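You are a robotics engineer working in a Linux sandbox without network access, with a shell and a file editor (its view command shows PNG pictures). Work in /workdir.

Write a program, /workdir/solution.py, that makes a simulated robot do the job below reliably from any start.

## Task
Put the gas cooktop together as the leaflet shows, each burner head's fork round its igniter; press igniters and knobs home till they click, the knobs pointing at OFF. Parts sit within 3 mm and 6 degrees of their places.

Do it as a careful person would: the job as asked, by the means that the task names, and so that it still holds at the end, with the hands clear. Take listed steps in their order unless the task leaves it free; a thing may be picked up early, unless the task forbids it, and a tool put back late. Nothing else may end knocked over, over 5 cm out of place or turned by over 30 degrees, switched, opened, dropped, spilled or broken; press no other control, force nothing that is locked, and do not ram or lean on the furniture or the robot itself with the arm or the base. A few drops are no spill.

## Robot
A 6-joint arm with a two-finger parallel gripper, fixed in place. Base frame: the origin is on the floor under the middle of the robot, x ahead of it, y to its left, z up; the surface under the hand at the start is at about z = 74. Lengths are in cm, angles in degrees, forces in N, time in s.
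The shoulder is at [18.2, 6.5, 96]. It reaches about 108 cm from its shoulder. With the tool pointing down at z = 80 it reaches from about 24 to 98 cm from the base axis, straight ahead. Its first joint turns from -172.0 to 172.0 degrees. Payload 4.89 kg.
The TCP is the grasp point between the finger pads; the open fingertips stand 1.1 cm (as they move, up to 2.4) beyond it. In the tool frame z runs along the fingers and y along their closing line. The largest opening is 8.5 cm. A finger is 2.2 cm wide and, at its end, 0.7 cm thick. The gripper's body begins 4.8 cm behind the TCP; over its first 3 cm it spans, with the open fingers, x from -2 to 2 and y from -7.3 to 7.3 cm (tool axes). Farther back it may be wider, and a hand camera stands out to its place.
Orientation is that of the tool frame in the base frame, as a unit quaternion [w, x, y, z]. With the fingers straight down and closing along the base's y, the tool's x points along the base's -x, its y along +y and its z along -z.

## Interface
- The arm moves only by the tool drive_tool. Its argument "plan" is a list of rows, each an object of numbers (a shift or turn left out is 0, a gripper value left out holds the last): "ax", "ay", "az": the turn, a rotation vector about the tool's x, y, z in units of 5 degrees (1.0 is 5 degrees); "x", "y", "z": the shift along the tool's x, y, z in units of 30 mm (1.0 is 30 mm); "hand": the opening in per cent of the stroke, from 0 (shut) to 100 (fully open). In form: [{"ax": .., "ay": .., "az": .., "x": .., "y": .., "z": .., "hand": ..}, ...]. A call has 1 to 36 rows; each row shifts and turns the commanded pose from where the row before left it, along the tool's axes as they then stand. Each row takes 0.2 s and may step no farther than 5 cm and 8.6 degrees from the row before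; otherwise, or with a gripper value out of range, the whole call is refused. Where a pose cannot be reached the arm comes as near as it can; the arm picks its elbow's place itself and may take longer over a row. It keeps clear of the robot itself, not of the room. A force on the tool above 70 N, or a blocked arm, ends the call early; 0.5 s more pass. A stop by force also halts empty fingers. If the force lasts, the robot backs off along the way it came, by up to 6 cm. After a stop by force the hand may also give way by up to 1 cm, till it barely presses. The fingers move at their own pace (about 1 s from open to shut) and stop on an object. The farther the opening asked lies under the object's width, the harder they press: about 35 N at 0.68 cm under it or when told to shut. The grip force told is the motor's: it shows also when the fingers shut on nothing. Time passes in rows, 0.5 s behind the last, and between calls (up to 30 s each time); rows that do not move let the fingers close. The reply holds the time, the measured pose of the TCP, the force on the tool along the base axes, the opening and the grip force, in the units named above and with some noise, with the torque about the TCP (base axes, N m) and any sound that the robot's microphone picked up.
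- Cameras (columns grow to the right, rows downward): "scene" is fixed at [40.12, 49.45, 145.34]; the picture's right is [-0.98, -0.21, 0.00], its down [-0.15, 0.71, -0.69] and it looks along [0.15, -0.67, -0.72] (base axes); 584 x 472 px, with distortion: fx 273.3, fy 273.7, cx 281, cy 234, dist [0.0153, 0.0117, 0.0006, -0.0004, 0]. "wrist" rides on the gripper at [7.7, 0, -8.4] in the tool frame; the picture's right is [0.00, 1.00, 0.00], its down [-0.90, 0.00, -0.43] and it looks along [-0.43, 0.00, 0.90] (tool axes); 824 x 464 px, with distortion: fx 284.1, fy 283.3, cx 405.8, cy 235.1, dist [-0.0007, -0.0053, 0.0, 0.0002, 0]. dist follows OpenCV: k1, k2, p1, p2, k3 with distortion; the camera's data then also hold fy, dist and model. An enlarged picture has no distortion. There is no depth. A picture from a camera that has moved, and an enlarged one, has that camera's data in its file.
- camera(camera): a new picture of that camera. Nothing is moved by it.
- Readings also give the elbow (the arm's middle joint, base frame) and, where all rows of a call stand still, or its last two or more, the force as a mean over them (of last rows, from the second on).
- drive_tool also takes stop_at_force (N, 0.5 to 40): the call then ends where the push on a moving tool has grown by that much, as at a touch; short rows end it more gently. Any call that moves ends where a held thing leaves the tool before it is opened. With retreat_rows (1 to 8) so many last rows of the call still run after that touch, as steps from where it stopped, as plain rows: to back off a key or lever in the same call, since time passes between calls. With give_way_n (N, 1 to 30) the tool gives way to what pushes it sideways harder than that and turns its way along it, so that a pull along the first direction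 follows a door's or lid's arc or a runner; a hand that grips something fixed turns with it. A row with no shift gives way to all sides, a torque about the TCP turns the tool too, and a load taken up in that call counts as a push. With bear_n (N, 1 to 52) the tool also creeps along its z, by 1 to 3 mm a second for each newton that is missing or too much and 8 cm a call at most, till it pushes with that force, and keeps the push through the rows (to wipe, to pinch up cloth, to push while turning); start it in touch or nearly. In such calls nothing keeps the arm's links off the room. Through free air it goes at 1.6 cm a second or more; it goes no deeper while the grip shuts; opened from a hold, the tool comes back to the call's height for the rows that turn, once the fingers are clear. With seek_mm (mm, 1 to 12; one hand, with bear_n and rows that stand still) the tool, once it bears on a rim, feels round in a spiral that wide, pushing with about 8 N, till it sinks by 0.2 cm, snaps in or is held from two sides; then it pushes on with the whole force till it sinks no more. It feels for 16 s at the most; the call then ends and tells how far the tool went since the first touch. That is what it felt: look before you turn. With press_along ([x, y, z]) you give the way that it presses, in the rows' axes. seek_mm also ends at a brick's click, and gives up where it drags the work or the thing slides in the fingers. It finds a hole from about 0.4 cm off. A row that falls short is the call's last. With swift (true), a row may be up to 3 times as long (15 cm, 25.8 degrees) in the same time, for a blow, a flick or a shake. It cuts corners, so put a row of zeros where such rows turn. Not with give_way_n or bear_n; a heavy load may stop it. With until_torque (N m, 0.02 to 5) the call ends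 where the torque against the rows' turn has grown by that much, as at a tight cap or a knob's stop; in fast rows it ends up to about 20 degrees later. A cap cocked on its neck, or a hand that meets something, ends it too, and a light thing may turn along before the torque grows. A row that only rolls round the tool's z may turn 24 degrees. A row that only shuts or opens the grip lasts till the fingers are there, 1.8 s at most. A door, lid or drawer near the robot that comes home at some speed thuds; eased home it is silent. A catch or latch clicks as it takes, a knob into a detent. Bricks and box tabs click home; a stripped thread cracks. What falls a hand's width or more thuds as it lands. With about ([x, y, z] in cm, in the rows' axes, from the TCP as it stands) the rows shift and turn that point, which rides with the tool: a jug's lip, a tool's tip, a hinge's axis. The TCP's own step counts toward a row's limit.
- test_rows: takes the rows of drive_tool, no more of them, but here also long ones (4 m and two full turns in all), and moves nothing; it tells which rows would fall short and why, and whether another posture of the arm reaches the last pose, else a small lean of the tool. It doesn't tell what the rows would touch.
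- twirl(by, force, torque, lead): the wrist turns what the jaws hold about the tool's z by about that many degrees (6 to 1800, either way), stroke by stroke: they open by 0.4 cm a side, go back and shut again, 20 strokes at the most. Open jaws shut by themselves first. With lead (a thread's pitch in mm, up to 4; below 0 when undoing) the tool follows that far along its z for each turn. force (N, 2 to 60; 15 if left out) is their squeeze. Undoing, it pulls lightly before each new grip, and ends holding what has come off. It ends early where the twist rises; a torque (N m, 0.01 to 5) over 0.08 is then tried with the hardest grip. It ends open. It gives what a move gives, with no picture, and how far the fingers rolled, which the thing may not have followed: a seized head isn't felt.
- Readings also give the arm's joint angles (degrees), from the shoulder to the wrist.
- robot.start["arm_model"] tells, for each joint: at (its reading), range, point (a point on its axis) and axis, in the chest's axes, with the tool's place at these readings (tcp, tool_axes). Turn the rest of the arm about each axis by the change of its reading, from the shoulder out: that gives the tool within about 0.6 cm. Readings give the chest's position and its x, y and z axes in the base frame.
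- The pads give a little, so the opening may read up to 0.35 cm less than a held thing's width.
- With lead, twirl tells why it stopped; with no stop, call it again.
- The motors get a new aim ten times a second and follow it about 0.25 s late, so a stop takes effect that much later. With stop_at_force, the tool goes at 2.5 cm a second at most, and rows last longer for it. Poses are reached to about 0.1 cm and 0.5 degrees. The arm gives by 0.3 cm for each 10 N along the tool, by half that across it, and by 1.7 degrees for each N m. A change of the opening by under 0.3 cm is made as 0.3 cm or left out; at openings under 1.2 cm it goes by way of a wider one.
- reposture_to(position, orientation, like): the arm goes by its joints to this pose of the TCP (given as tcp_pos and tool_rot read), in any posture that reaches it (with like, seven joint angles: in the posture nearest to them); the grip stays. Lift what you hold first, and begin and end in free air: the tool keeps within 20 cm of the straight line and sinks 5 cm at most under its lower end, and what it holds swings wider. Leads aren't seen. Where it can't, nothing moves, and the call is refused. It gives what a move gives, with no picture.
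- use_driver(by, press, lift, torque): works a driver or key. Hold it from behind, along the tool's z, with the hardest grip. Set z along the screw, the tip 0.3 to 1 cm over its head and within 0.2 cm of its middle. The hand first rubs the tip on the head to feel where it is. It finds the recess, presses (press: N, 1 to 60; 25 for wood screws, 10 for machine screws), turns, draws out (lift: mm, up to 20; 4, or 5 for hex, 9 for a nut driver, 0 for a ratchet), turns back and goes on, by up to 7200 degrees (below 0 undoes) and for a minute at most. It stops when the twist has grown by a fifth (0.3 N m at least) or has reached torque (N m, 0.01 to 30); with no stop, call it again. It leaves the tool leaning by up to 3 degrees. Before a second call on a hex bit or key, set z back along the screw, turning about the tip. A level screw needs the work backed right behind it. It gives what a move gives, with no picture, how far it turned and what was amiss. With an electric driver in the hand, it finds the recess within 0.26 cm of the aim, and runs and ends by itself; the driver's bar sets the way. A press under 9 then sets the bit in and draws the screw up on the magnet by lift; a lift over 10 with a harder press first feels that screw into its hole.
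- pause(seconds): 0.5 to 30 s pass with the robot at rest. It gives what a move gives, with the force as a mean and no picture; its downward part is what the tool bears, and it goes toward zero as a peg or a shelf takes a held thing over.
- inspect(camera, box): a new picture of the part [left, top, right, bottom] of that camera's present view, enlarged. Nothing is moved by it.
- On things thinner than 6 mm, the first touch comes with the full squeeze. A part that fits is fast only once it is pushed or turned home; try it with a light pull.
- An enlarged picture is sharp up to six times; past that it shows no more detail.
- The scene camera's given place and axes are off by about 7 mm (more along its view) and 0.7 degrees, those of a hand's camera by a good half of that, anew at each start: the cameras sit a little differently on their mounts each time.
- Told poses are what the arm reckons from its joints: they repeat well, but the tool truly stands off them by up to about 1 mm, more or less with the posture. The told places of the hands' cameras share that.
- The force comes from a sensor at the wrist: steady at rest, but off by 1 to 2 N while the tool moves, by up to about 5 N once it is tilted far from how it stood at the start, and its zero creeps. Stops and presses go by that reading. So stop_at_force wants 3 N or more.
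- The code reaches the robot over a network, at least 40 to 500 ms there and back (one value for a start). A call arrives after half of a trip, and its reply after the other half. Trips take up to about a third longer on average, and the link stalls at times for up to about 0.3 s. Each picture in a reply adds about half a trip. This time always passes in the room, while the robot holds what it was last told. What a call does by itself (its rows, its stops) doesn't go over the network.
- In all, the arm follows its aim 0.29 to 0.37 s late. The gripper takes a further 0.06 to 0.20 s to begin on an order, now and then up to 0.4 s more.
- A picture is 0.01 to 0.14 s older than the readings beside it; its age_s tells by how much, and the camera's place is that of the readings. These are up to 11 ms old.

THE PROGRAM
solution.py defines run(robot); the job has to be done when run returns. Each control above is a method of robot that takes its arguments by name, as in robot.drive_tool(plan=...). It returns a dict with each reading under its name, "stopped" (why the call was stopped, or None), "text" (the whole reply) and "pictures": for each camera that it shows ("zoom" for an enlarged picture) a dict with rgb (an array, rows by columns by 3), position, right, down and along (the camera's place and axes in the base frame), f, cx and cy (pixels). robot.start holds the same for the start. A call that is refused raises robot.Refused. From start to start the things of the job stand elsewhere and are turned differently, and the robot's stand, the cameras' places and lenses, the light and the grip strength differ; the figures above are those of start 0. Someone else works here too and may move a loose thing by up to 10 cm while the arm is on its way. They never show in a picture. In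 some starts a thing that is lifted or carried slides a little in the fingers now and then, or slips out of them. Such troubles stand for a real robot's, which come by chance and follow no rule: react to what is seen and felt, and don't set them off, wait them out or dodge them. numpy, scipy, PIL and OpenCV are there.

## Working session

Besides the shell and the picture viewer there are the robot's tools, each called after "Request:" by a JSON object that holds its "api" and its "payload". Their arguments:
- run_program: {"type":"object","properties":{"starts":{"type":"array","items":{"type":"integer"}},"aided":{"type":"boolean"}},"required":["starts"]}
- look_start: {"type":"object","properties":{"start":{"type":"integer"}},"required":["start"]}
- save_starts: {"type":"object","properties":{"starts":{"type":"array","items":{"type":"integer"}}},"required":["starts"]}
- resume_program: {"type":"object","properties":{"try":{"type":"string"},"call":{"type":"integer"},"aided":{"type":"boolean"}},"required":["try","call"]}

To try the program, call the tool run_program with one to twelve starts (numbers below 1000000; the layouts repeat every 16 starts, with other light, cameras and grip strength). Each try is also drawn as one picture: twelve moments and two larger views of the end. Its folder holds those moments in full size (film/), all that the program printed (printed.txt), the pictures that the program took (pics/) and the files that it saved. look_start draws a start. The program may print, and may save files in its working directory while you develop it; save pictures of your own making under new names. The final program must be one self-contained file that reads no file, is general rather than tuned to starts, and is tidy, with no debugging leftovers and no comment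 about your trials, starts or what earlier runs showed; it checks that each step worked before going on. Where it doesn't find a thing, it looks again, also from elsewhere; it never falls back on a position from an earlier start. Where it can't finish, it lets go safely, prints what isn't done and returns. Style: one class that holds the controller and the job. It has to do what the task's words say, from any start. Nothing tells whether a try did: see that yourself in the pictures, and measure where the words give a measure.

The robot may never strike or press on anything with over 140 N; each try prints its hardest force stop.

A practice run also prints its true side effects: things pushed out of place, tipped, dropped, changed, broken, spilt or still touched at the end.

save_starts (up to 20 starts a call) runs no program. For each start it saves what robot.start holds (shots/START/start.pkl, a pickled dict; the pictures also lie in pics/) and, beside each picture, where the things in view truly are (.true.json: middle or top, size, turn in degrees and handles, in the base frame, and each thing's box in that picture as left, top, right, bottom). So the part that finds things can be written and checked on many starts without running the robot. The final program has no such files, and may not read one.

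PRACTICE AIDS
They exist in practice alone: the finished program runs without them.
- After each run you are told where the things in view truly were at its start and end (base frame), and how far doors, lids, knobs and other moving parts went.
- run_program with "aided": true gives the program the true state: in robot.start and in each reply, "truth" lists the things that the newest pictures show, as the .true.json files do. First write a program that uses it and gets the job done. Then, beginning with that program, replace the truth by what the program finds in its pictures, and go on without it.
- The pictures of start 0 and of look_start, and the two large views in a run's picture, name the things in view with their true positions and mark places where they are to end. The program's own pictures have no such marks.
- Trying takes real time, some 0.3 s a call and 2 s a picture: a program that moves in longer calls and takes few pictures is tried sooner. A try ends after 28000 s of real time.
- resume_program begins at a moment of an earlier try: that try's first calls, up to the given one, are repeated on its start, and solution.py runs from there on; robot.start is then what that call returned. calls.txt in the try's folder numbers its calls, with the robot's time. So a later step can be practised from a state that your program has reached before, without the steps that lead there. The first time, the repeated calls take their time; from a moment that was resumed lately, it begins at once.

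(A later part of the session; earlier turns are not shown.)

```bash
cd /workdir && cat src/b_arm.py
```

```text
# ---------------------------------------------------------------- the controller and the job

CELL = 0.1
MAP_CORNER = np.array([-80.0, -50.0])
MAP_SIZE = (1600, 1100)
TIGHT, FAIR, WIDE, SUNK = range(4)
SURE = 1.2
NEAR = (0.1, 0.1, 0.1, 1.5, 1.5, 1.5)
SLANTS = (28, 18, 38, 48)


class Assembler:
    """Drives the arm, keeps track of the things on the table and does the job."""

    def __init__(self, robot):
        self.robot = robot
        self.sounds = ""
        self.pops = []
        self.offset = np.zeros(3)
        self.read(robot.start)
        self.aim = self.tool.copy()
        self.arm = self.measure_arm(robot.start)
        self.lens = self.picture(robot.start["pictures"]["wrist"])
        self.mount = inv(self.tool) @ self.lens.told
        self.mount_error = np.eye(4)
        self.fingers = np.eye(4)
        self.hob = None
        self.bench = None
        self.fixtures = []
        self.things = []
        self.strays = []
        self.ground = None
        self.clicked = []
        self.failed = []
        self.held = None
        self.stamps = {}
        self.heights = None

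    # ------------------------------------------------------------ the arm

    def read(self, reply):
        w, x, y, z = reply["tool_rot"]
        self.tool = pose(reply["tcp_pos"] - self.offset, Rotation.from_quat([x, y, z, w]).as_rotvec(degrees=True))
        self.width = reply["width"]
        self.force = np.array(reply["force"])
        self.sounds += str(reply.get("heard", ""))
        if "pop" in str(reply.get("heard", "")):
            self.pops.append(Record(place=self.tool[:3, 3], ruled_out=[]))
        self.reply = reply

    @staticmethod
    def measure_arm(start):
        model = start["arm_model"]
        points = np.array(model["point"]) + start["chest position"]
        tcp = np.array(model["tcp"]) + start["chest position"]
        left, along = np.array(model["axis"][1]), np.array(model["tool_axes"][2])
        hand = (tcp - points[5]) @ along
        wrist = tcp - hand * along
        upper, fore = (norm(np.cross(points[b] - points[a], left)) for a, b in ((1, 3), (3, 4)))
        return Record(base=points[0], upper=upper, fore=fore, hand=hand,
                      side=(wrist - points[0]) @ left, link=norm(wrist - points[5]))

    def posture(self, tool):
        """The arm's bend, roll and wrist joints for a tool pose, with the elbow up."""
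        arm, along = self.arm, tool[:3, 2]
        wrist = tool[:3, 3] - arm.hand * along
        offset = wrist - arm.base
        swing = np.arctan2(offset[1], offset[0]) - np.arcsin(min(1, arm.side / norm(offset[:2])))
        out = np.array([np.cos(swing), np.sin(swing), 0])
        left = np.array([-out[1], out[0], 0])
        axis = unit(np.cross(left, along))
        joint = wrist + arm.link * axis
        span = np.hypot((joint - arm.base) @ out, joint[2] - arm.base[2])
        cosine = (span ** 2 - arm.upper ** 2 - arm.fore ** 2) / (2 * arm.upper * arm.fore)
        bend = np.degrees(np.arccos(np.clip(cosine, -1, 1)))
        roll = np.degrees(np.arctan2(np.cross(axis, tool[:3, 0]) @ along, axis @ tool[:3, 0]))
        fits = (10 < bend < 148 and abs(roll) < 168 and abs(left @ along) < 0.88
                and (joint - arm.base) @ out > 15)
        return Record(fits=fits, bend=bend, roll=roll, axis=axis,
                      joints=np.array([wrist, joint, joint - arm.side * left]))

    def leg(self, start, end, step=4.5):
        """Tool poses on a straight line; the wrist rolls the way round that its joint allows."""
        rolls = self.posture(start).roll, self.posture(end).roll
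        swing = unit(np.cross(start[:3, 2], end[:3, 2])) * between(start[:3, 2], end[:3, 2])

        def at(share):
            tool = pose(turn=share * swing) @ start
            tool[:3, 3] = start[:3, 3] + share * (end[:3, 3] - start[:3, 3])
            return tool @ spin(rolls[0] + share * (rolls[1] - rolls[0]) - self.posture(tool).roll)

        count = max(1, int(np.ceil(norm(end[:3, 3] - start[:3, 3]) / step)))
        while True:
            poses = [at(k / count) for k in range(1, count)] + [end]
            worst = max(norm(turn_of(inv(a) @ b)) for a, b in zip([start] + poses, poses))
            if worst < 8.2:
                return poses
            count = int(count * worst / 8) + 1

    def drive(self, poses, **options):
        """Runs through the poses; tells whether the tool got to the last without being stopped."""
        for first in range(0, len(poses), 36):
            rows = []
            for target in poses[first:first + 36]:
                step = inv(self.aim) @ target
                values = [*step[:3, 3] / 3, *turn_of(step) / 5]
                rows.append(dict(zip(("x", "y", "z", "ax", "ay", "az"), map(float, values))))
                self.aim = target
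            self.read(self.robot.drive_tool(plan=rows, **options))
            miss = inv(self.aim) @ self.tool
            astray = norm(miss[:3, 3]) > 0.25 or norm(turn_of(miss)) > 1.2
            if self.reply["stopped"] or astray or "bear_n" in options:
                self.aim = self.tool.copy()
            if self.reply["stopped"] or norm(miss[:3, 3]) > 1.5 or norm(turn_of(miss)) > 5:
                return False
        return True

    def move(self, target, step=4.5, **options):
        return self.drive(self.leg(self.aim, target, step), **options)

    def descend(self, target, heights, **options):
        """Comes down on a pose in stages, each making up for what the arm left of the one before."""
        return all(self.move(self.aim @ inv(self.tool) @ raised(target, height), **options) for height in heights)

    def rise(self, height):
        return self.move(raised(self.aim, height), step=2.0)

    def set_fingers(self, width):
        self.read(self.robot.drive_tool(plan=[{"hand": float(np.clip(width / 8.5 * 100, 0, 100))}]))

    # ------------------------------------------------------------ keeping clear

    def stamp(self, shape, place):
        """A patch of the height map, in the bench's frame, for one shape."""
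        local = inv(self.bench) @ place
        key = (id(shape), np.round(local, 3).tobytes())
        if key not in self.stamps:
            points = carry(local, edges_of(shape, carry(inv(local), local[:3, 3] + (1, 1, 900)), 1)[0])
            low = np.clip((points.min(0)[:2] - 2.5 - MAP_CORNER) / CELL, 0, MAP_SIZE).astype(int)
            high = np.clip((points.max(0)[:2] + 2.5 - MAP_CORNER) / CELL, 0, MAP_SIZE).astype(int)
            cells = np.mgrid[low[0]:high[0], low[1]:high[1]].reshape(2, -1).T
            eye = local[:3, 3] + (0.01, 0.01, 3000)
            rays = unit(np.column_stack([MAP_CORNER + (cells + 0.5) * CELL, np.zeros(len(cells))]) - eye)
            top = eye[2] + rays[:, 2] * cast(shape, carry(inv(local), eye), rays @ local[:3, :3])
            self.stamps[key] = (slice(low[0], high[0]), slice(low[1], high[1])), top.reshape(high - low)
        return self.stamps[key]

    def solids(self, without=None):
        found = [] if self.hob is None or without is HOB else [(HOB, self.hob)]
        return found + self.fixtures + [(KINDS[thing.name].shape, thing.pose) for thing in self.things
                                        if thing is not without and thing is not self.held]

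    def map_heights(self, without=None):
        """Height maps of all that is known: grown sideways by three margins, and shrunk."""
        top = np.full(MAP_SIZE, -DECK, np.float32)
        for shape, place in self.solids(without):
            window, patch = self.stamp(shape, place)
            top[window] = np.maximum(top[window], patch)
        tight, fair = (cv2.getStructuringElement(cv2.MORPH_ELLIPSE, (size, size)) for size in (3, 9))
        self.heights = {TIGHT: cv2.dilate(top, tight), FAIR: cv2.dilate(top, fair),
                        WIDE: cv2.dilate(top, np.ones((31, 31))), SUNK: cv2.erode(top, np.ones((11, 11)))}

    def headroom(self, points, margin):
        """How far the lowest of the points is above the height map."""
        if self.heights is None:
            return points[:, 2].min() - TABLE - DECK - 8
        local = carry(inv(self.bench), points)
        cells = np.clip((local[:, :2] - MAP_CORNER) / CELL, 0, np.array(MAP_SIZE) - 1).astype(int)
        return (local[:, 2] - self.heights[margin][cells[:, 0], cells[:, 1]]).min()

    def wrist_room(self, tool):
        ball = 5.5 * np.array([(0, 0, -1.1), (1, 0, -0.6), (-1, 0, -0.6), (0, 1, -0.6), (0, -1, -0.6)])
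        return self.headroom((self.posture(tool).joints[:, None] + ball).reshape(-1, 3), WIDE)

    def possible(self, tool):
        """Whether the arm reaches the pose with its wrist clear of everything."""
        return self.posture(tool).fits and self.wrist_room(tool) > 0.3

    def crowding(self, tool, skin):
        """0 where the hand has room, 1 where it just fits, infinite where it does not."""
        tips, rest = (carry(tool @ self.fingers, points) for points in skin)
        if self.headroom(tips, TIGHT) < 0 or self.headroom(rest, FAIR) < 0.25 or self.wrist_room(tool) < 0.5:
            return np.inf
        return 0.6 * (self.headroom(tips, FAIR) < 0) + 0.4 * (self.headroom(rest, WIDE) < 0.8)

    def skin(self):
        """Points on the hand and on its load, in the tool frame."""
        width = round(self.width, 1)
        load = [] if self.held is None else [carry(self.held.in_hand, hull_of(self.held.name))]
        return np.vstack([points[::2] for points in hand_points(width, reach_of(width))] + load)

    def room(self, tool, skin):
        return min(self.headroom(carry(tool, skin), WIDE), self.wrist_room(tool))

    def route(self, start, end):
        """A way up, across and down. A load goes just clear of things, so that it cannot fall far."""
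        skin = self.skin()
        deck = TABLE + DECK if self.hob is None else self.hob[2, 3]
        front = [] if self.hob is None else [carry(self.bench, (x, -14, 0)) for x in (0, -22, 22)]
        ways = []
        for via in [None] + front:
            corners = [start, end]
            if via is not None:
                straight = self.leg(start, end, 1.0)
                corners.insert(1, straight[len(straight) // 2].copy())
                corners[1][:2, 3] = via[:2]
            way = [start] + [tool for a, b in zip(corners, corners[1:]) for tool in self.leg(a, b, 1.8)]
            heights = np.array([tool[2, 3] for tool in way])
            clear = heights + [1.4 - self.room(tool, skin) for tool in way]
            if self.held is None:
                above = heights + [deck + 1.5 - carry(tool, skin)[:, 2].min() for tool in way]
                clear = np.maximum.reduce([clear, heights, above])
            clear = np.maximum.reduce([clear, np.r_[clear[1:], heights[-1]], np.r_[heights[0], clear[:-1]]])
            clear = np.minimum(np.maximum.accumulate(clear), np.maximum.accumulate(clear[::-1])[::-1])
            way = [raised(tool, lift) for tool, lift in zip(way, clear - heights)]
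            if all(self.posture(tool).fits for tool in way[1:]):
                ways.append((clear.max() + 6 * (via is not None), way + [end]))
                if (clear - heights).max() < 12:
                    break
        return min(ways, key=lambda entry: entry[0])[1] if ways else None

    def travel(self, target):
        if self.hob is not None:
            self.map_heights()
        way = self.route(self.aim, target) if self.possible(target) else None
        if way is None:
            return False
        poses = [self.aim]
        if self.held is None:
            way = [tool for k, tool in enumerate(way) if k % 2 == 0 or k >= len(way) - 2]
        for tool in way:
            poses += self.leg(poses[-1], tool, 4.5 if self.held is None else 2.5)
        return self.drive(poses[1:])
```

```bash
cd /workdir && cat src/c_see.py
```

```text
    # ------------------------------------------------------------ pictures

    @staticmethod
    def picture(data):
        axes = np.column_stack([data["right"], data["down"], data["along"]])
        rgb = np.asarray(data["rgb"], np.float32)
        return Record(told=pose(data["position"], turn_of(axes)), size=np.array(rgb.shape[1::-1]),
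                      focal=np.array([data["f"], data.get("fy", data["f"])]),
                      centre=np.array([data["cx"], data["cy"]]),
                      dist=np.array(data.get("dist", np.zeros(5)), float),
                      colour=cv2.GaussianBlur(np.log(rgb + 25), (0, 0), 0.7),
                      tone=cv2.GaussianBlur(1.3 * np.log(rgb + 80), (0, 0), 0.7))

    def snap(self, points=None):
        """A picture of the hand camera, enlarged so that it just shows the points."""
        size = self.lens.size
        zoom = 1
        if points is not None:
            pixels = to_pixels(self.lens, carry(inv(self.tool @ self.mount @ self.mount_error), points))
            low, high = np.clip(pixels.min(0), 0, size), np.clip(pixels.max(0), 0, size)
            zoom = min(6, (size / np.maximum(high - low, 1)).min())
        if zoom < 1.15:
            data = self.robot.camera(camera="wrist")["pictures"]["wrist"]
        else:
            corner = np.clip((low + high - size / zoom) / 2, 0, size - size / zoom)
            frame = [int(value) for value in (*corner, *(corner + size / zoom))]
            data = self.robot.inspect(camera="wrist", box=frame)["pictures"]["zoom"]
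        picture = self.picture(data)
        picture.tool = picture.told @ inv(self.mount)
        picture.gap = self.tool[:3, 3] - picture.tool[:3, 3]
        picture.width = self.width
        return picture

    def eye(self, picture):
        return picture.told @ self.mount_error

    def screens(self, picture, without=None):
        """What may hide a thing in the picture: the hand, its load and all else but that thing."""
        found = [(hand_shape(picture.width), picture.tool @ self.fingers)]
        if self.held is not None and self.held is not without:
            found.append((KINDS[self.held.name].shape, picture.tool @ self.held.in_hand))
        return found + self.solids(without)

    def hidden(self, picture, points, screens):
        eye = self.eye(picture)[:3, 3]
        rays, distance = unit(points - eye), norm(points - eye, axis=1)
        covered = np.zeros(len(points), bool)
        for shape, place in screens:
            covered |= cast(shape, carry(inv(place), eye), rays @ place[:3, :3]) < distance - 0.3
        return covered

    def viewpoint(self, point, distance, azimuth, tilt, above=14):
        """The tool pose from which the point shows that far above the picture's middle."""
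        sight = facing(azimuth, tilt)[:3, 2]
        tool = facing(azimuth, tilt + above - between(self.mount[:3, 2], UP))
        tool[:3, 3] = point - distance * sight - tool[:3, :3] @ self.mount[:3, 3]
        return tool

    def view(self, point, distance, turn=0, tilts=(8, 18, 28, 38, 48)):
        """Takes the camera to look at a point, with the first of the tilts that the arm allows."""
        outward = heading(point - self.arm.base)
        self.map_heights()
        for tilt, swerve in product(tilts, (turn, turn / 2, turn - 25, turn + 25)):
            target = self.viewpoint(point, distance, outward + swerve, tilt)
            if self.posture(target).fits and self.room(target, self.skin()) > 1 and self.travel(target):
                return True
        return False

    @staticmethod
    def around(point, radius, height=0.0):
        rim = circle(np.asarray(point, float), radius, radius / 2)[0]
        return np.vstack([rim, rim + height * UP])

    # ------------------------------------------------------------ fitting models

    def trace(self, scene, values, reach, gap):
        """Compares a model's edges with its picture, for small changes of the values."""
        picture, shape, place, screens = scene
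        to_camera = inv(self.eye(picture))
        seen = to_camera @ place(values)
        points, tangents, outline = edges_of(shape, inv(seen)[:3, 3], gap)
        pixels = to_pixels(picture, carry(seen, points))
        keep = inside(picture, pixels) & (carry(seen, points)[:, 2] > 3)
        keep[keep] = ~self.hidden(picture, carry(place(values), points[keep]), screens)
        if keep.sum() < 12:
            return None
        points, pixels = points[keep], pixels[keep]
        along = unit(to_pixels(picture, carry(seen, points + 0.01 * tangents[keep])) - pixels)
        normals = along[:, ::-1] * (1, -1)
        slopes = [to_pixels(picture, carry(to_camera @ place(values + 1e-3 * step), points)) - pixels
                  for step in np.eye(len(values))]
        scale = picture.focal[0] / np.median(carry(seen, points)[:, 2])
        offsets, weights = edges_across(picture, pixels, normals, int(reach * scale) + 4)
        order = np.argsort(-weights, axis=1)[:, :max(4, weights.shape[1] // 6)]
        return Record(slopes=np.column_stack([(s * normals).sum(1) for s in slopes]) / 1e-3,
                      offsets=np.take_along_axis(offsets, order, 1), scale=scale,
                      weights=np.take_along_axis(weights, order, 1), outline=outline[keep],
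                      shown=keep[outline].mean() if outline.any() else 0.0)

    @staticmethod
    def agreement(trace, change, blur):
        """For each model point: how well an edge backs it, and where that edge lies."""
        blur = max(0.9, blur * trace.scale)
        misses = (trace.offsets - (trace.slopes @ change)[:, None]) / blur
        pulls = trace.weights * np.exp(-0.5 * misses ** 2)
        return pulls.max(1), (pulls * trace.offsets).sum(1) / (pulls.sum(1) + 1e-9), blur

    def settle(self, traces, values, change, spread, blurs):
        for blur in blurs:
            matrix, vector = np.diag(spread ** -2.0), -values / spread ** 2
            for trace in traces:
                backing, offsets, width = self.agreement(trace, change, blur)
                weights = backing * (1 + trace.outline) * 40 / len(backing) / width ** 2
                matrix = matrix + (trace.slopes.T * weights) @ trace.slopes
                vector = vector + (trace.slopes.T * weights) @ offsets
            change = np.linalg.solve(matrix, vector)
        return change

    def merit(self, traces, change, blur):
        return np.mean([np.average(self.agreement(trace, change, blur)[0], weights=1 + trace.outline)
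                        for trace in traces])

    def align(self, scenes, spread, reach, gap):
        """Finds the values that lay the models on their pictures; edges may be off by reach."""
        spread = np.array(spread, float)
        values = np.zeros(len(spread))
        guesses = np.random.default_rng(0).uniform(-2, 2, (500, len(spread))) * spread
        for stage, window in enumerate((reach, reach / 3, 0.06, 0.04)):
            traces = [self.trace(scene, values, window, gap * (2 if stage == 0 else 1))
                      for scene in scenes]
            traces = [trace for trace in traces if trace is not None]
            if not traces:
                return values, Record(outline=0.0, inner=0.0, shown=0.0)
            starts = [np.zeros(len(spread))]
            if stage == 0:
                starts += sorted(guesses, key=lambda guess: -self.merit(traces, guess, window / 6))[:5]
            blurs = np.geomspace(window / (6 if stage == 0 else 4), max(0.01, window / 25), 10)
            changes = [self.settle(traces, values, start, spread, blurs) for start in starts]
            change = max(changes, key=lambda c: self.merit(traces, c, blurs[-1])
                         - 0.004 * (((values + c) / spread) ** 2).sum())
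            values = values + change
        backing = np.concatenate([self.agreement(trace, change, 0.035)[0] for trace in traces]) > 0.3
        outline = np.concatenate([trace.outline for trace in traces])
        return values, Record(outline=backing[outline].sum() / max(1, outline.sum()),
                              inner=backing[~outline].sum() / max(1, (~outline).sum()),
                              shown=np.mean([trace.shown for trace in traces]))

    def fit(self, views, shape, guess, spread, reach, frame, gap=0.15):
        """Fits a pose to (picture, screens) pairs.

        spread tells how far it may shift along and turn about the frame's axes.
        """
        free, relative = np.flatnonzero(spread), inv(frame) @ guess

        def place(values):
            change = np.zeros(6)
            change[free] = values
            return frame @ pose(change[:3], change[3:]) @ relative

        scenes = [(picture, shape, place, screens) for picture, screens in views]
        values, quality = self.align(scenes, np.array(spread)[free], reach, gap)
        return place(values), quality

    def fit_part(self, pictures, name, guess, spread, reach, thing=None, frame=None):
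        """Fits a part's pose; returns it and a score from 0 to 2."""
        model = KINDS[name]
        frame = pose(carry(guess, middle_of(name))) if frame is None else frame
        views = [(picture, self.screens(picture, thing)) for picture in pictures]
        place, quality = self.fit(views, model.shape, guess, spread, reach, frame, 0.035 * model.radius + 0.025)
        if name == "knob" and sum(self.mark_shows(picture, place) for picture in pictures) < -0.05:
            place = place @ spin(180)
        plausible = (quality.outline > 0.3 and quality.shown > (0.45 if thing is None else 0.2)
                     and (thing is not None or self.colour_fits(pictures[0], name, place)))
        if plausible and thing is not None and model.colour == "brass":
            place = place @ spin(self.port_turn(*views[0], model, place))
            capped = any(other.seat and other.name == name.replace("burner head", "flame cap")
                         for other in self.things)
            turn = 0 if thing is self.held or (thing.seat and capped) else self.fork_turn(*views[0], model, place)
            place, plausible = place @ spin(turn or 0), turn is not None or not thing.flat
        return place, (quality.outline + quality.inner) * plausible

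    def port_turn(self, picture, screens, model, place):
        """The small turn that lays a burner head's flame ports on the dark spots round its crown."""
        seen, angles = inv(self.eye(picture)) @ place, np.radians(np.arange(0, 360, 0.5))
        out = np.column_stack([np.cos(angles), np.sin(angles), 0 * angles])
        points = (model.radius - 0.01) * out + 1.65 * UP
        pixels = to_pixels(picture, carry(seen, points))
        shows = (inside(picture, pixels) & ((unit(inv(seen)[:3, 3] - points) * out).sum(1) > 0.2)
                 & ~self.hidden(picture, carry(place, points), screens))
        light = sample(picture.colour, pixels[None])[0, :, 0]
        dark = np.clip(median_filter(light, 25, mode="wrap") - light, 0, 0.4) * shows
        wave = dark @ np.exp(1j * PORTS * angles)
        return np.angle(wave, deg=True) / PORTS if abs(wave) > max(1.5, 0.5 * dark.sum()) else 0.0

    def fork_turn(self, picture, screens, model, place):
        """The turn, by whole ports, at which a burner head's fork shows; None where it does not."""
        turns, merits = np.arange(PORTS) * 360 / PORTS, []
        for turn in turns:
            scene = picture, model.shape[1:], lambda _: place @ spin(turn), screens + [(model.shape[:1], place)]
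            trace = self.trace(scene, np.zeros(1), 0.05, 0.08)
            shows = trace is not None and trace.shown > 0.15
            merits.append(self.merit([trace], np.zeros(1), 0.04) if shows else 0)
        second, best = np.sort(merits)[-2:]
        return turns[np.argmax(merits)] if best > max(0.35, 1.45 * second) else None

    def fit_resting(self, picture, name, guess, reach, thing=None):
        """Fits a part that rests on a level top."""
        model = KINDS[name]
        turning = model.period > 0 or guess[2, 2] < 0.5
        spread = (reach / 2, reach / 2, 0.04, 0, 0, min(8, 25 * reach / model.radius) * turning)
        return self.fit_part([picture], name, guess, spread, reach, thing)

    # ------------------------------------------------------------ searching a picture

    def explained(self, picture, shape, place, within):
        """Which of the picture's edge pixels lie on the shape's edges, within so many cm."""
        seen = inv(self.eye(picture)) @ place
        points, tangents, _ = edges_of(shape, inv(seen)[:3, 3], within)
        a, b = (to_pixels(picture, carry(seen, p)) for p in (points, points + 0.01 * tangents))
        reach = 1 + within * picture.focal[0] / norm(seen[:3, 3])

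        def key(pixels, directions):
            double = np.radians(2 * heading(directions.T))
            return np.column_stack([pixels / reach, np.cos(double), np.sin(double)])

        return cKDTree(key(a, b - a)).query(key(*picture.edges), distance_upper_bound=1)[0] < 1

    def index_edges(self, picture, solids):
        """Notes the picture's edges that neither the hand nor the solids explain, and the rays to them."""
        eye, hand = self.eye(picture), self.screens(picture)[0]
        pixels, directions = picture.edges = edge_pixels(picture)
        rays = [to_rays(picture, p) @ eye[:3, :3].T for p in (pixels, pixels + directions)]
        keep = (rays[0][:, 2] < -0.2) & ~self.hidden(picture, eye[:3, 3] + 200 * rays[0], [hand] + self.fixtures)
        for shape, place in solids:
            keep &= ~self.explained(picture, shape, place, 0.12)
        picture.edges = pixels[keep], directions[keep]
        picture.rays, picture.layers = [ray[keep] for ray in rays], {}

    def evidence(self, pictures, name, place):
        """The length of the noted edges that a part in that pose explains, in parts of its girth."""
        lengths = [self.explained(picture, KINDS[name].shape, place, 0.05).sum() / picture.focal[0]
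                   * norm((self.eye(picture) - place)[:3, 3]) for picture in pictures]
        return np.mean(lengths) / (2 * np.pi * KINDS[name].radius)

    def proposals(self, picture, stencils, centre, radius, cell, count):
        """The poses, at the centre's height, in which the stencils meet most edges, as (share, pose)."""
        pad, span = int(max(12, norm(stencils[0][1][:, :2], axis=1).max() + 1) / cell), int(2 * radius / cell)
        corner, eye = centre[:2] - radius - pad * cell, self.eye(picture)[:3, 3]
        layers = picture.layers.setdefault((cell, span, *corner), {})

        def layer(floor):
            if floor not in layers:
                a, b = (eye[:2] + ray[:, :2] / ray[:, 2:] * (floor * 0.3 - eye[2]) for ray in picture.rays)
                cells = np.round((a - corner) / cell).astype(int)
                on = ((cells >= 0) & (cells < span + 2 * pad)).all(1)
                maps = np.zeros((BINS, span + 2 * pad, span + 2 * pad), np.float32)
                for lean in (-0.25, 0.25):
                    bins = np.round(heading((b - a).T) / 180 * BINS + lean).astype(int) % BINS
                    maps[bins[on], cells[on, 0], cells[on, 1]] = 1
                maps = np.array([np.maximum(m, 0.7 * cv2.dilate(m, np.ones((3, 3)))) for m in maps])
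                layers[floor] = (100 * (maps - 0.7 * maps.mean(0))).astype(np.int8)
            return layers[floor]

        best, winner = np.full((span, span), -1, np.float32), np.zeros((span, span), int)
        for index, (_, rows) in enumerate(stencils):
            rows = (rows + (0, 0, 0, centre[2], centre[2])) / (cell, cell, 180 / BINS, 0.3, 0.3)
            total = np.zeros((span, span), np.int16)
            for i, j, k, low, high in np.round(rows).astype(int).tolist():
                window = (k % BINS, slice(pad + i, pad + i + span), slice(pad + j, pad + j + span))
                total += layer(low)[window] if low == high else np.maximum(layer(low)[window],
                                                                            layer(high)[window])
            straightness = abs(np.exp(2j * np.pi * rows[:, 2] / BINS).mean())
            share = total * np.float32((1 - 0.5 * straightness) / 100 / len(rows))
            winner[share > best] = index
            best = np.maximum(best, share)
        peaks = np.argwhere((best == cv2.dilate(best, np.ones((9, 9)))) & (best > 0.22))
        peaks = sorted(map(tuple, peaks), key=lambda peak: -best[peak])[:count]
        return [(best[peak], pose((*(corner + np.add(peak, pad) * cell), centre[2])) @ stencils[winner[peak]][0])
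                for peak in peaks]

    def pins(self, picture, level):
        """The places on a level top at which an igniter's brass pin may lie."""
        eye = self.eye(picture)
        height = eye[2, 3] - level - 0.6
        middle = eye[:3, :3] @ to_rays(picture, picture.size / 2)[0]
        specks = brass_specks(picture, picture.focal[0] * -middle[2] / height)
        rays = to_rays(picture, specks) @ eye[:3, :3].T if len(specks) else []
        return [pose((*(eye[:2, 3] - ray[:2] / ray[2] * height), level)) for ray in rays if ray[2] < -0.3]

    def colour_fits(self, picture, name, place):
        """Whether the thing, taken to lie there, shows its kind's colour."""
        model, eye = KINDS[name], self.eye(picture)
        seen = inv(eye) @ place
        outline = to_pixels(picture, carry(seen, edges_of(model.shape, inv(seen)[:3, 3], 0.3)[0]))
        middle, half = (outline.max(0) + outline.min(0)) / 2, np.ptp(outline, axis=0) * 0.6
        pixels = middle + half * np.mgrid[-1:1:60j, -1:1:60j].reshape(2, -1).T
        pixels = pixels[inside(picture, pixels)]
        if len(pixels) < 100:
            return False
        rays = to_rays(picture, pixels) @ seen[:3, :3]
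        distance = cast(model.shape, inv(seen)[:3, 3], rays)
        points = inv(seen)[:3, 3] + rays * np.minimum(distance, 50)[:, None]
        clear = ~self.hidden(picture, carry(place, points), self.screens(picture)[:1])
        on, off = np.isfinite(distance) & clear, np.isinf(distance) & clear
        if on.sum() < 30 or off.sum() < 30:
            return False
        red, green, blue = sample(picture.colour, pixels[None])[0].T
        light, yellow, greenish = (red + green + blue) / 3, red - blue, green - (red + blue) / 2
        dark = np.percentile(light[on], 10) - np.percentile(light[off], 70)
        if model.colour == "white":
            pin, body = on & (points[:, 2] < -0.05), on & (points[:, 2] > 0.05)
            return (pin.any() and body.any() and np.median(yellow[body]) < 0.5
                    and np.median(yellow[pin]) > np.median(yellow[body]) + 0.25
                    and np.median(light[body]) > np.median(light[pin]))
        if model.colour == "brass":
            return np.percentile(yellow[on], 90) > 0.5
        if model.colour == "wood":
            return np.median(light[on]) > np.median(light[off]) - 0.2 and np.median(yellow[on]) > 0.05
        plain = np.median(yellow[on]) < 0.5 and abs(np.median(greenish[on])) < 0.15
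        return plain and (model.colour == "chrome" or dark < -0.2)

    def mark_shows(self, picture, place):
        """How much brighter a knob's fin is where its mark should be than at its other end."""
        seen = inv(self.eye(picture)) @ place
        grid = np.array([(x, y, 2.985) for x in (-0.36, 0, 0.36) for y in np.linspace(0.5, 1.5, 6)])
        stripes = []
        for end in (1, -1):
            light = sample(picture.colour, to_pixels(picture, carry(seen, grid * (1, end, 1)))[None])
            left, middle, right = light.mean(-1).reshape(3, -1)
            stripes.append(np.median(middle - (left + right) / 2))
        return stripes[0] - stripes[1]

    def lying_igniters(self, picture, level):
        """The poses on a level top in which an igniter would give the picture's colours."""
        guesses = [pin @ spin(turn) @ KINDS["igniter"].rest for pin in self.pins(picture, level)
                   if self.vacant(pin, 0.3) for turn in range(0, 360, 24)]
        return [guess for guess in guesses if self.colour_fits(picture, "igniter", guess)]

    def scan(self, picture, centre, radius):
        """What the picture seems to show lying flat on the table, as (score, name, pose)."""
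        self.index_edges(picture, self.solids())
        found = []
        for name, model in KINDS.items():
            if name == "igniter":
                guesses = self.lying_igniters(picture, centre[2])
            else:
                stencils = turned(stencil_of(model.shape), model.period, 3 if model.period < 360 else 12)
                guesses = [guess for _, guess in self.proposals(picture, stencils, centre, radius, 0.2,
                                                                model.count + 4)]
            for guess in guesses:
                if self.vacant(guess, model.radius):
                    place, score = self.fit_resting(picture, name, guess, 0.5)
                    if score > 1.05:
                        found.append((score, name, place))
        return found

    def fit_fallen(self, pictures, name, guess, spread, reach):
        """Fits a part that may lie anyhow; spread is across the first line of sight, along it, and in turn."""
        middle = carry(guess, middle_of(name))
        sight = self.eye(pictures[0])[:3, 3] - middle
        frame = pose(middle, unit(np.cross(UP, sight)) * between(UP, sight))
        across, along, turn = spread
        place, score = self.fit_part(pictures, name, guess, (across, across, along, turn, turn, turn), reach,
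                                     frame=frame)
        return Record(place=place, score=score, weight=score and score * self.evidence(pictures, name, place))

    def scan_fallen(self, picture, name, centre, radius):
        """Where the picture seems to show the part, in any attitude and at any height; likeliest first."""
        self.index_edges(picture, self.solids())
        stencils = tumbled(name, self.eye(picture)[:3, 3] - centre)
        cell, guesses = max(0.15, KINDS[name].radius / 15), []
        for height in (1.5, 4, 6.5, 9):
            guesses += self.proposals(picture, stencils, centre + height * UP, radius, cell, 8)
        guesses = [guess for _, guess in sorted(guesses, key=lambda entry: -entry[0])[:24]]
        if name == "igniter":
            guesses += [guess for height in (0, DECK + 0.4)
                        for guess in self.lying_igniters(picture, centre[2] + height)]
        fits = [self.fit_fallen([picture], name, guess, (0.2, 1.0, 5), 0.5) for guess in guesses]
        return sorted((fit for fit in fits if fit.score > 0.8 and fit.weight > 0.3), key=lambda fit: -fit.weight)

    def attitudes(self, picture, name, rough):
        """The few poses near a rough one that explain a close picture best."""
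        self.index_edges(picture, self.solids())
        middle, guesses = carry(rough, middle_of(name)), [(1, rough)]
        for stencil in tumbled(name, self.eye(picture)[:3, 3] - middle):
            guesses += self.proposals(picture, [stencil], middle, 2, max(0.08, KINDS[name].radius / 18), 1)
        guesses.sort(key=lambda entry: -entry[0])
        fits = [self.fit_fallen([picture], name, guess, (0.15, 1.0, 5), 0.4) for _, guess in guesses[:40]]
        best, axes = [], (2,) if KINDS[name].period == 0 else (0, 2)
        for fit in sorted(fits, key=lambda fit: -fit.weight):
            if fit.score > 0.8 and all(max(between(fit.place[:3, k], other[:3, k]) for k in axes) > 7
                                       for other in best):
                best.append(fit.place)
        return best[:7]

    def triangulate(self, pictures, name, guesses):
        """The guess that fits two pictures best and rests on something without sinking into it."""
        self.index_edges(pictures[1], self.solids())
        fits = []
        for guess in guesses:
            fit = self.fit_fallen(pictures, name, guess, (0.02, 1.2, 0.3), 1.6)
            for spread, reach in (((0.15, 0.3, 5), 0.6), ((0.08, 0.1, 2), 0.25)):
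                fit = max(fit, self.fit_fallen(pictures, name, fit.place, spread, reach), key=lambda f: f.weight)
            hull = carry(fit.place, hull_of(name))
            if self.headroom(hull, FAIR) < 0.4 and self.headroom(hull, SUNK) > -0.35:
                fits.append(fit)
        return max(fits, key=lambda fit: fit.weight, default=Record(score=0))

    def vacant(self, place, radius):
        """Whether a thing could lie there: not within the cooktop, and not where another is known."""
        x, y, z = carry(inv(self.hob), place[:3, 3])
        return (not (z < -1 and abs(x) < 17 and abs(y) < 12.2)
                and all(norm(thing.pose[:3, 3] - place[:3, 3]) > 0.7 * (radius + KINDS[thing.name].radius)
                        for thing in self.things if thing is not self.held))

    # ------------------------------------------------------------ the cooktop and the leaflet

    def move_hob(self, place):
        for thing in self.things:
            if thing.seat:
                thing.pose = place @ inv(self.hob) @ thing.pose
        self.hob = place

    def find_hob(self):
        """Looks round from above the table until the cooktop shows."""
        stencils = turned(stencil_of(HOB)[::2], 360, 2.5)
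        for azimuth in (0, -40, 40, -80, 80):
            point = carry(spin(azimuth), (75, 0, TABLE))
            if not self.travel(self.viewpoint(point, 50, azimuth, 30, above=12)):
                continue
            picture = self.snap()
            self.index_edges(picture, [])
            for _, guess in self.proposals(picture, stencils, point + DECK * UP, 55, 0.4, 3):
                screens = self.screens(picture)[:1] + [(KINDS[thing.name].shape, guess @ thing.seat.place)
                                                       for thing in self.things if thing.seat]
                place, quality = self.fit([(picture, screens)], HOB, guess, (0.4, 0.4, 0.5, 0, 0, 1.2), 1.0,
                                          guess, gap=0.4)
                if quality.inner > 0.55 and quality.shown > 0.3:
                    self.move_hob(place)
                    return True
        return False

    def match_readings(self, pictures):
        """The tool's told places stand a little off the camera's; takes that offset out of the readings."""
        matrix = np.vstack([np.hstack([picture.told[:3, :3], np.eye(3)]) for picture in pictures])
        gaps = np.concatenate([picture.gap for picture in pictures])
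        values = np.linalg.solve(matrix.T @ matrix + 0.05 * np.eye(6), matrix.T @ gaps)
        self.mount = self.mount @ pose(-values[:3])
        self.offset = self.offset + values[3:]
        self.tool, self.aim = pose(-values[3:]) @ self.tool, pose(-values[3:]) @ self.aim

    def calibrate(self):
        """Fits the cooktop's pose and the camera's true seat on the hand to several views."""
        middle, corners = self.hob[:3, 3], carry(self.hob, list(product((-18, 18), (-13, 13), (0,))))
        ahead, pictures = heading(middle - self.arm.base), []
        for turn, tilt in ((0, 42), (-65, 12), (0, 5), (70, 35), (125, 12)):
            target = self.viewpoint(middle, 33, ahead + turn, tilt, above=10)
            if self.posture(target).fits and self.travel(target):
                pictures.append(self.snap(corners))
        if len(pictures) < 3:
            return False
        self.match_readings(pictures)
        for reach in (1.0, 0.2):
            hob = self.hob

            def seen_by(picture):
                eye = self.eye(picture)
                return lambda v: (eye @ inv(eye @ pose(v[4:7], v[7:])) @ hob @ pose(v[:3], (0, 0, v[3])))

            scenes = [(p, HOB, seen_by(p), self.screens(p, HOB)) for p in pictures]
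            spread = np.array([0.3, 0.3, 0.3, 0.5, 0.25, 0.25, 0.25, 0.4, 0.4, 0.4])
            values, quality = self.align(scenes, spread, reach, 0.35)
            self.move_hob(hob @ pose(values[:3], (0, 0, values[3])))
            self.mount_error = self.mount_error @ pose(values[4:7], values[7:])
        return quality.inner > 0.55

    def find_fingers(self):
        """Measures where the open fingers truly stand in the tool's frame."""
        shape = hand_shape(self.width)
        picture = self.snap(carry(self.tool, list(product((-1.2, 1.2), (-5.3, 5.3), (-3, 1.4)))))
        place, quality = self.fit([(picture, [])], shape, picture.tool, (0.1, 0.1, 0.1, 0, 0, 0), 0.3,
                                  picture.tool, gap=0.1)
        shift = inv(picture.tool) @ place
        if quality.outline > 0.5 and norm(shift[:3, 3]) < 0.35:
            self.fingers = shift

    def find_leaflet(self):
        """The leaflet stands behind the cooktop; where it does not show, the hand keeps off that area."""
        point = carry(self.bench, (0, 24, -DECK))
        rims = [carry(LEAFLET_LEAN, line(np.array([-22, 0, z]), np.array([22, 0, z]), 1.5)[0]) for z in (0, 30)]
        stencils = turned(np.array([(x, y, 0, z, z) for x, y, z in np.vstack(rims)]), 360, 1.5)
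        for turn in (0, 25, -25):
            if not self.travel(self.viewpoint(point + 8 * UP, 55, heading(self.bench[:3, 1]) + turn, 45)):
                continue
            picture = self.snap()
            self.index_edges(picture, self.solids())
            fits = [self.fit([(picture, self.screens(picture))], LEAFLET, guess @ LEAFLET_LEAN,
                             (2, 0.6, 0, 0, 0, 1.5), 3.5, guess, gap=0.6)
                    for _, guess in self.proposals(picture, stencils, point, 24, 0.4, 8)]
            fits = [(quality.outline, place) for place, quality in fits if quality.shown > 0.4]
            score, place = max(fits, key=lambda entry: entry[0], default=(0, None))
            if score > 0.6:
                self.fixtures = [(LEAFLET, place)]
                return
        self.fixtures = [(LEAFLET, self.bench @ pose((x, 15, -DECK)) @ LEAFLET_LEAN) for x in (-10, 10)]
```

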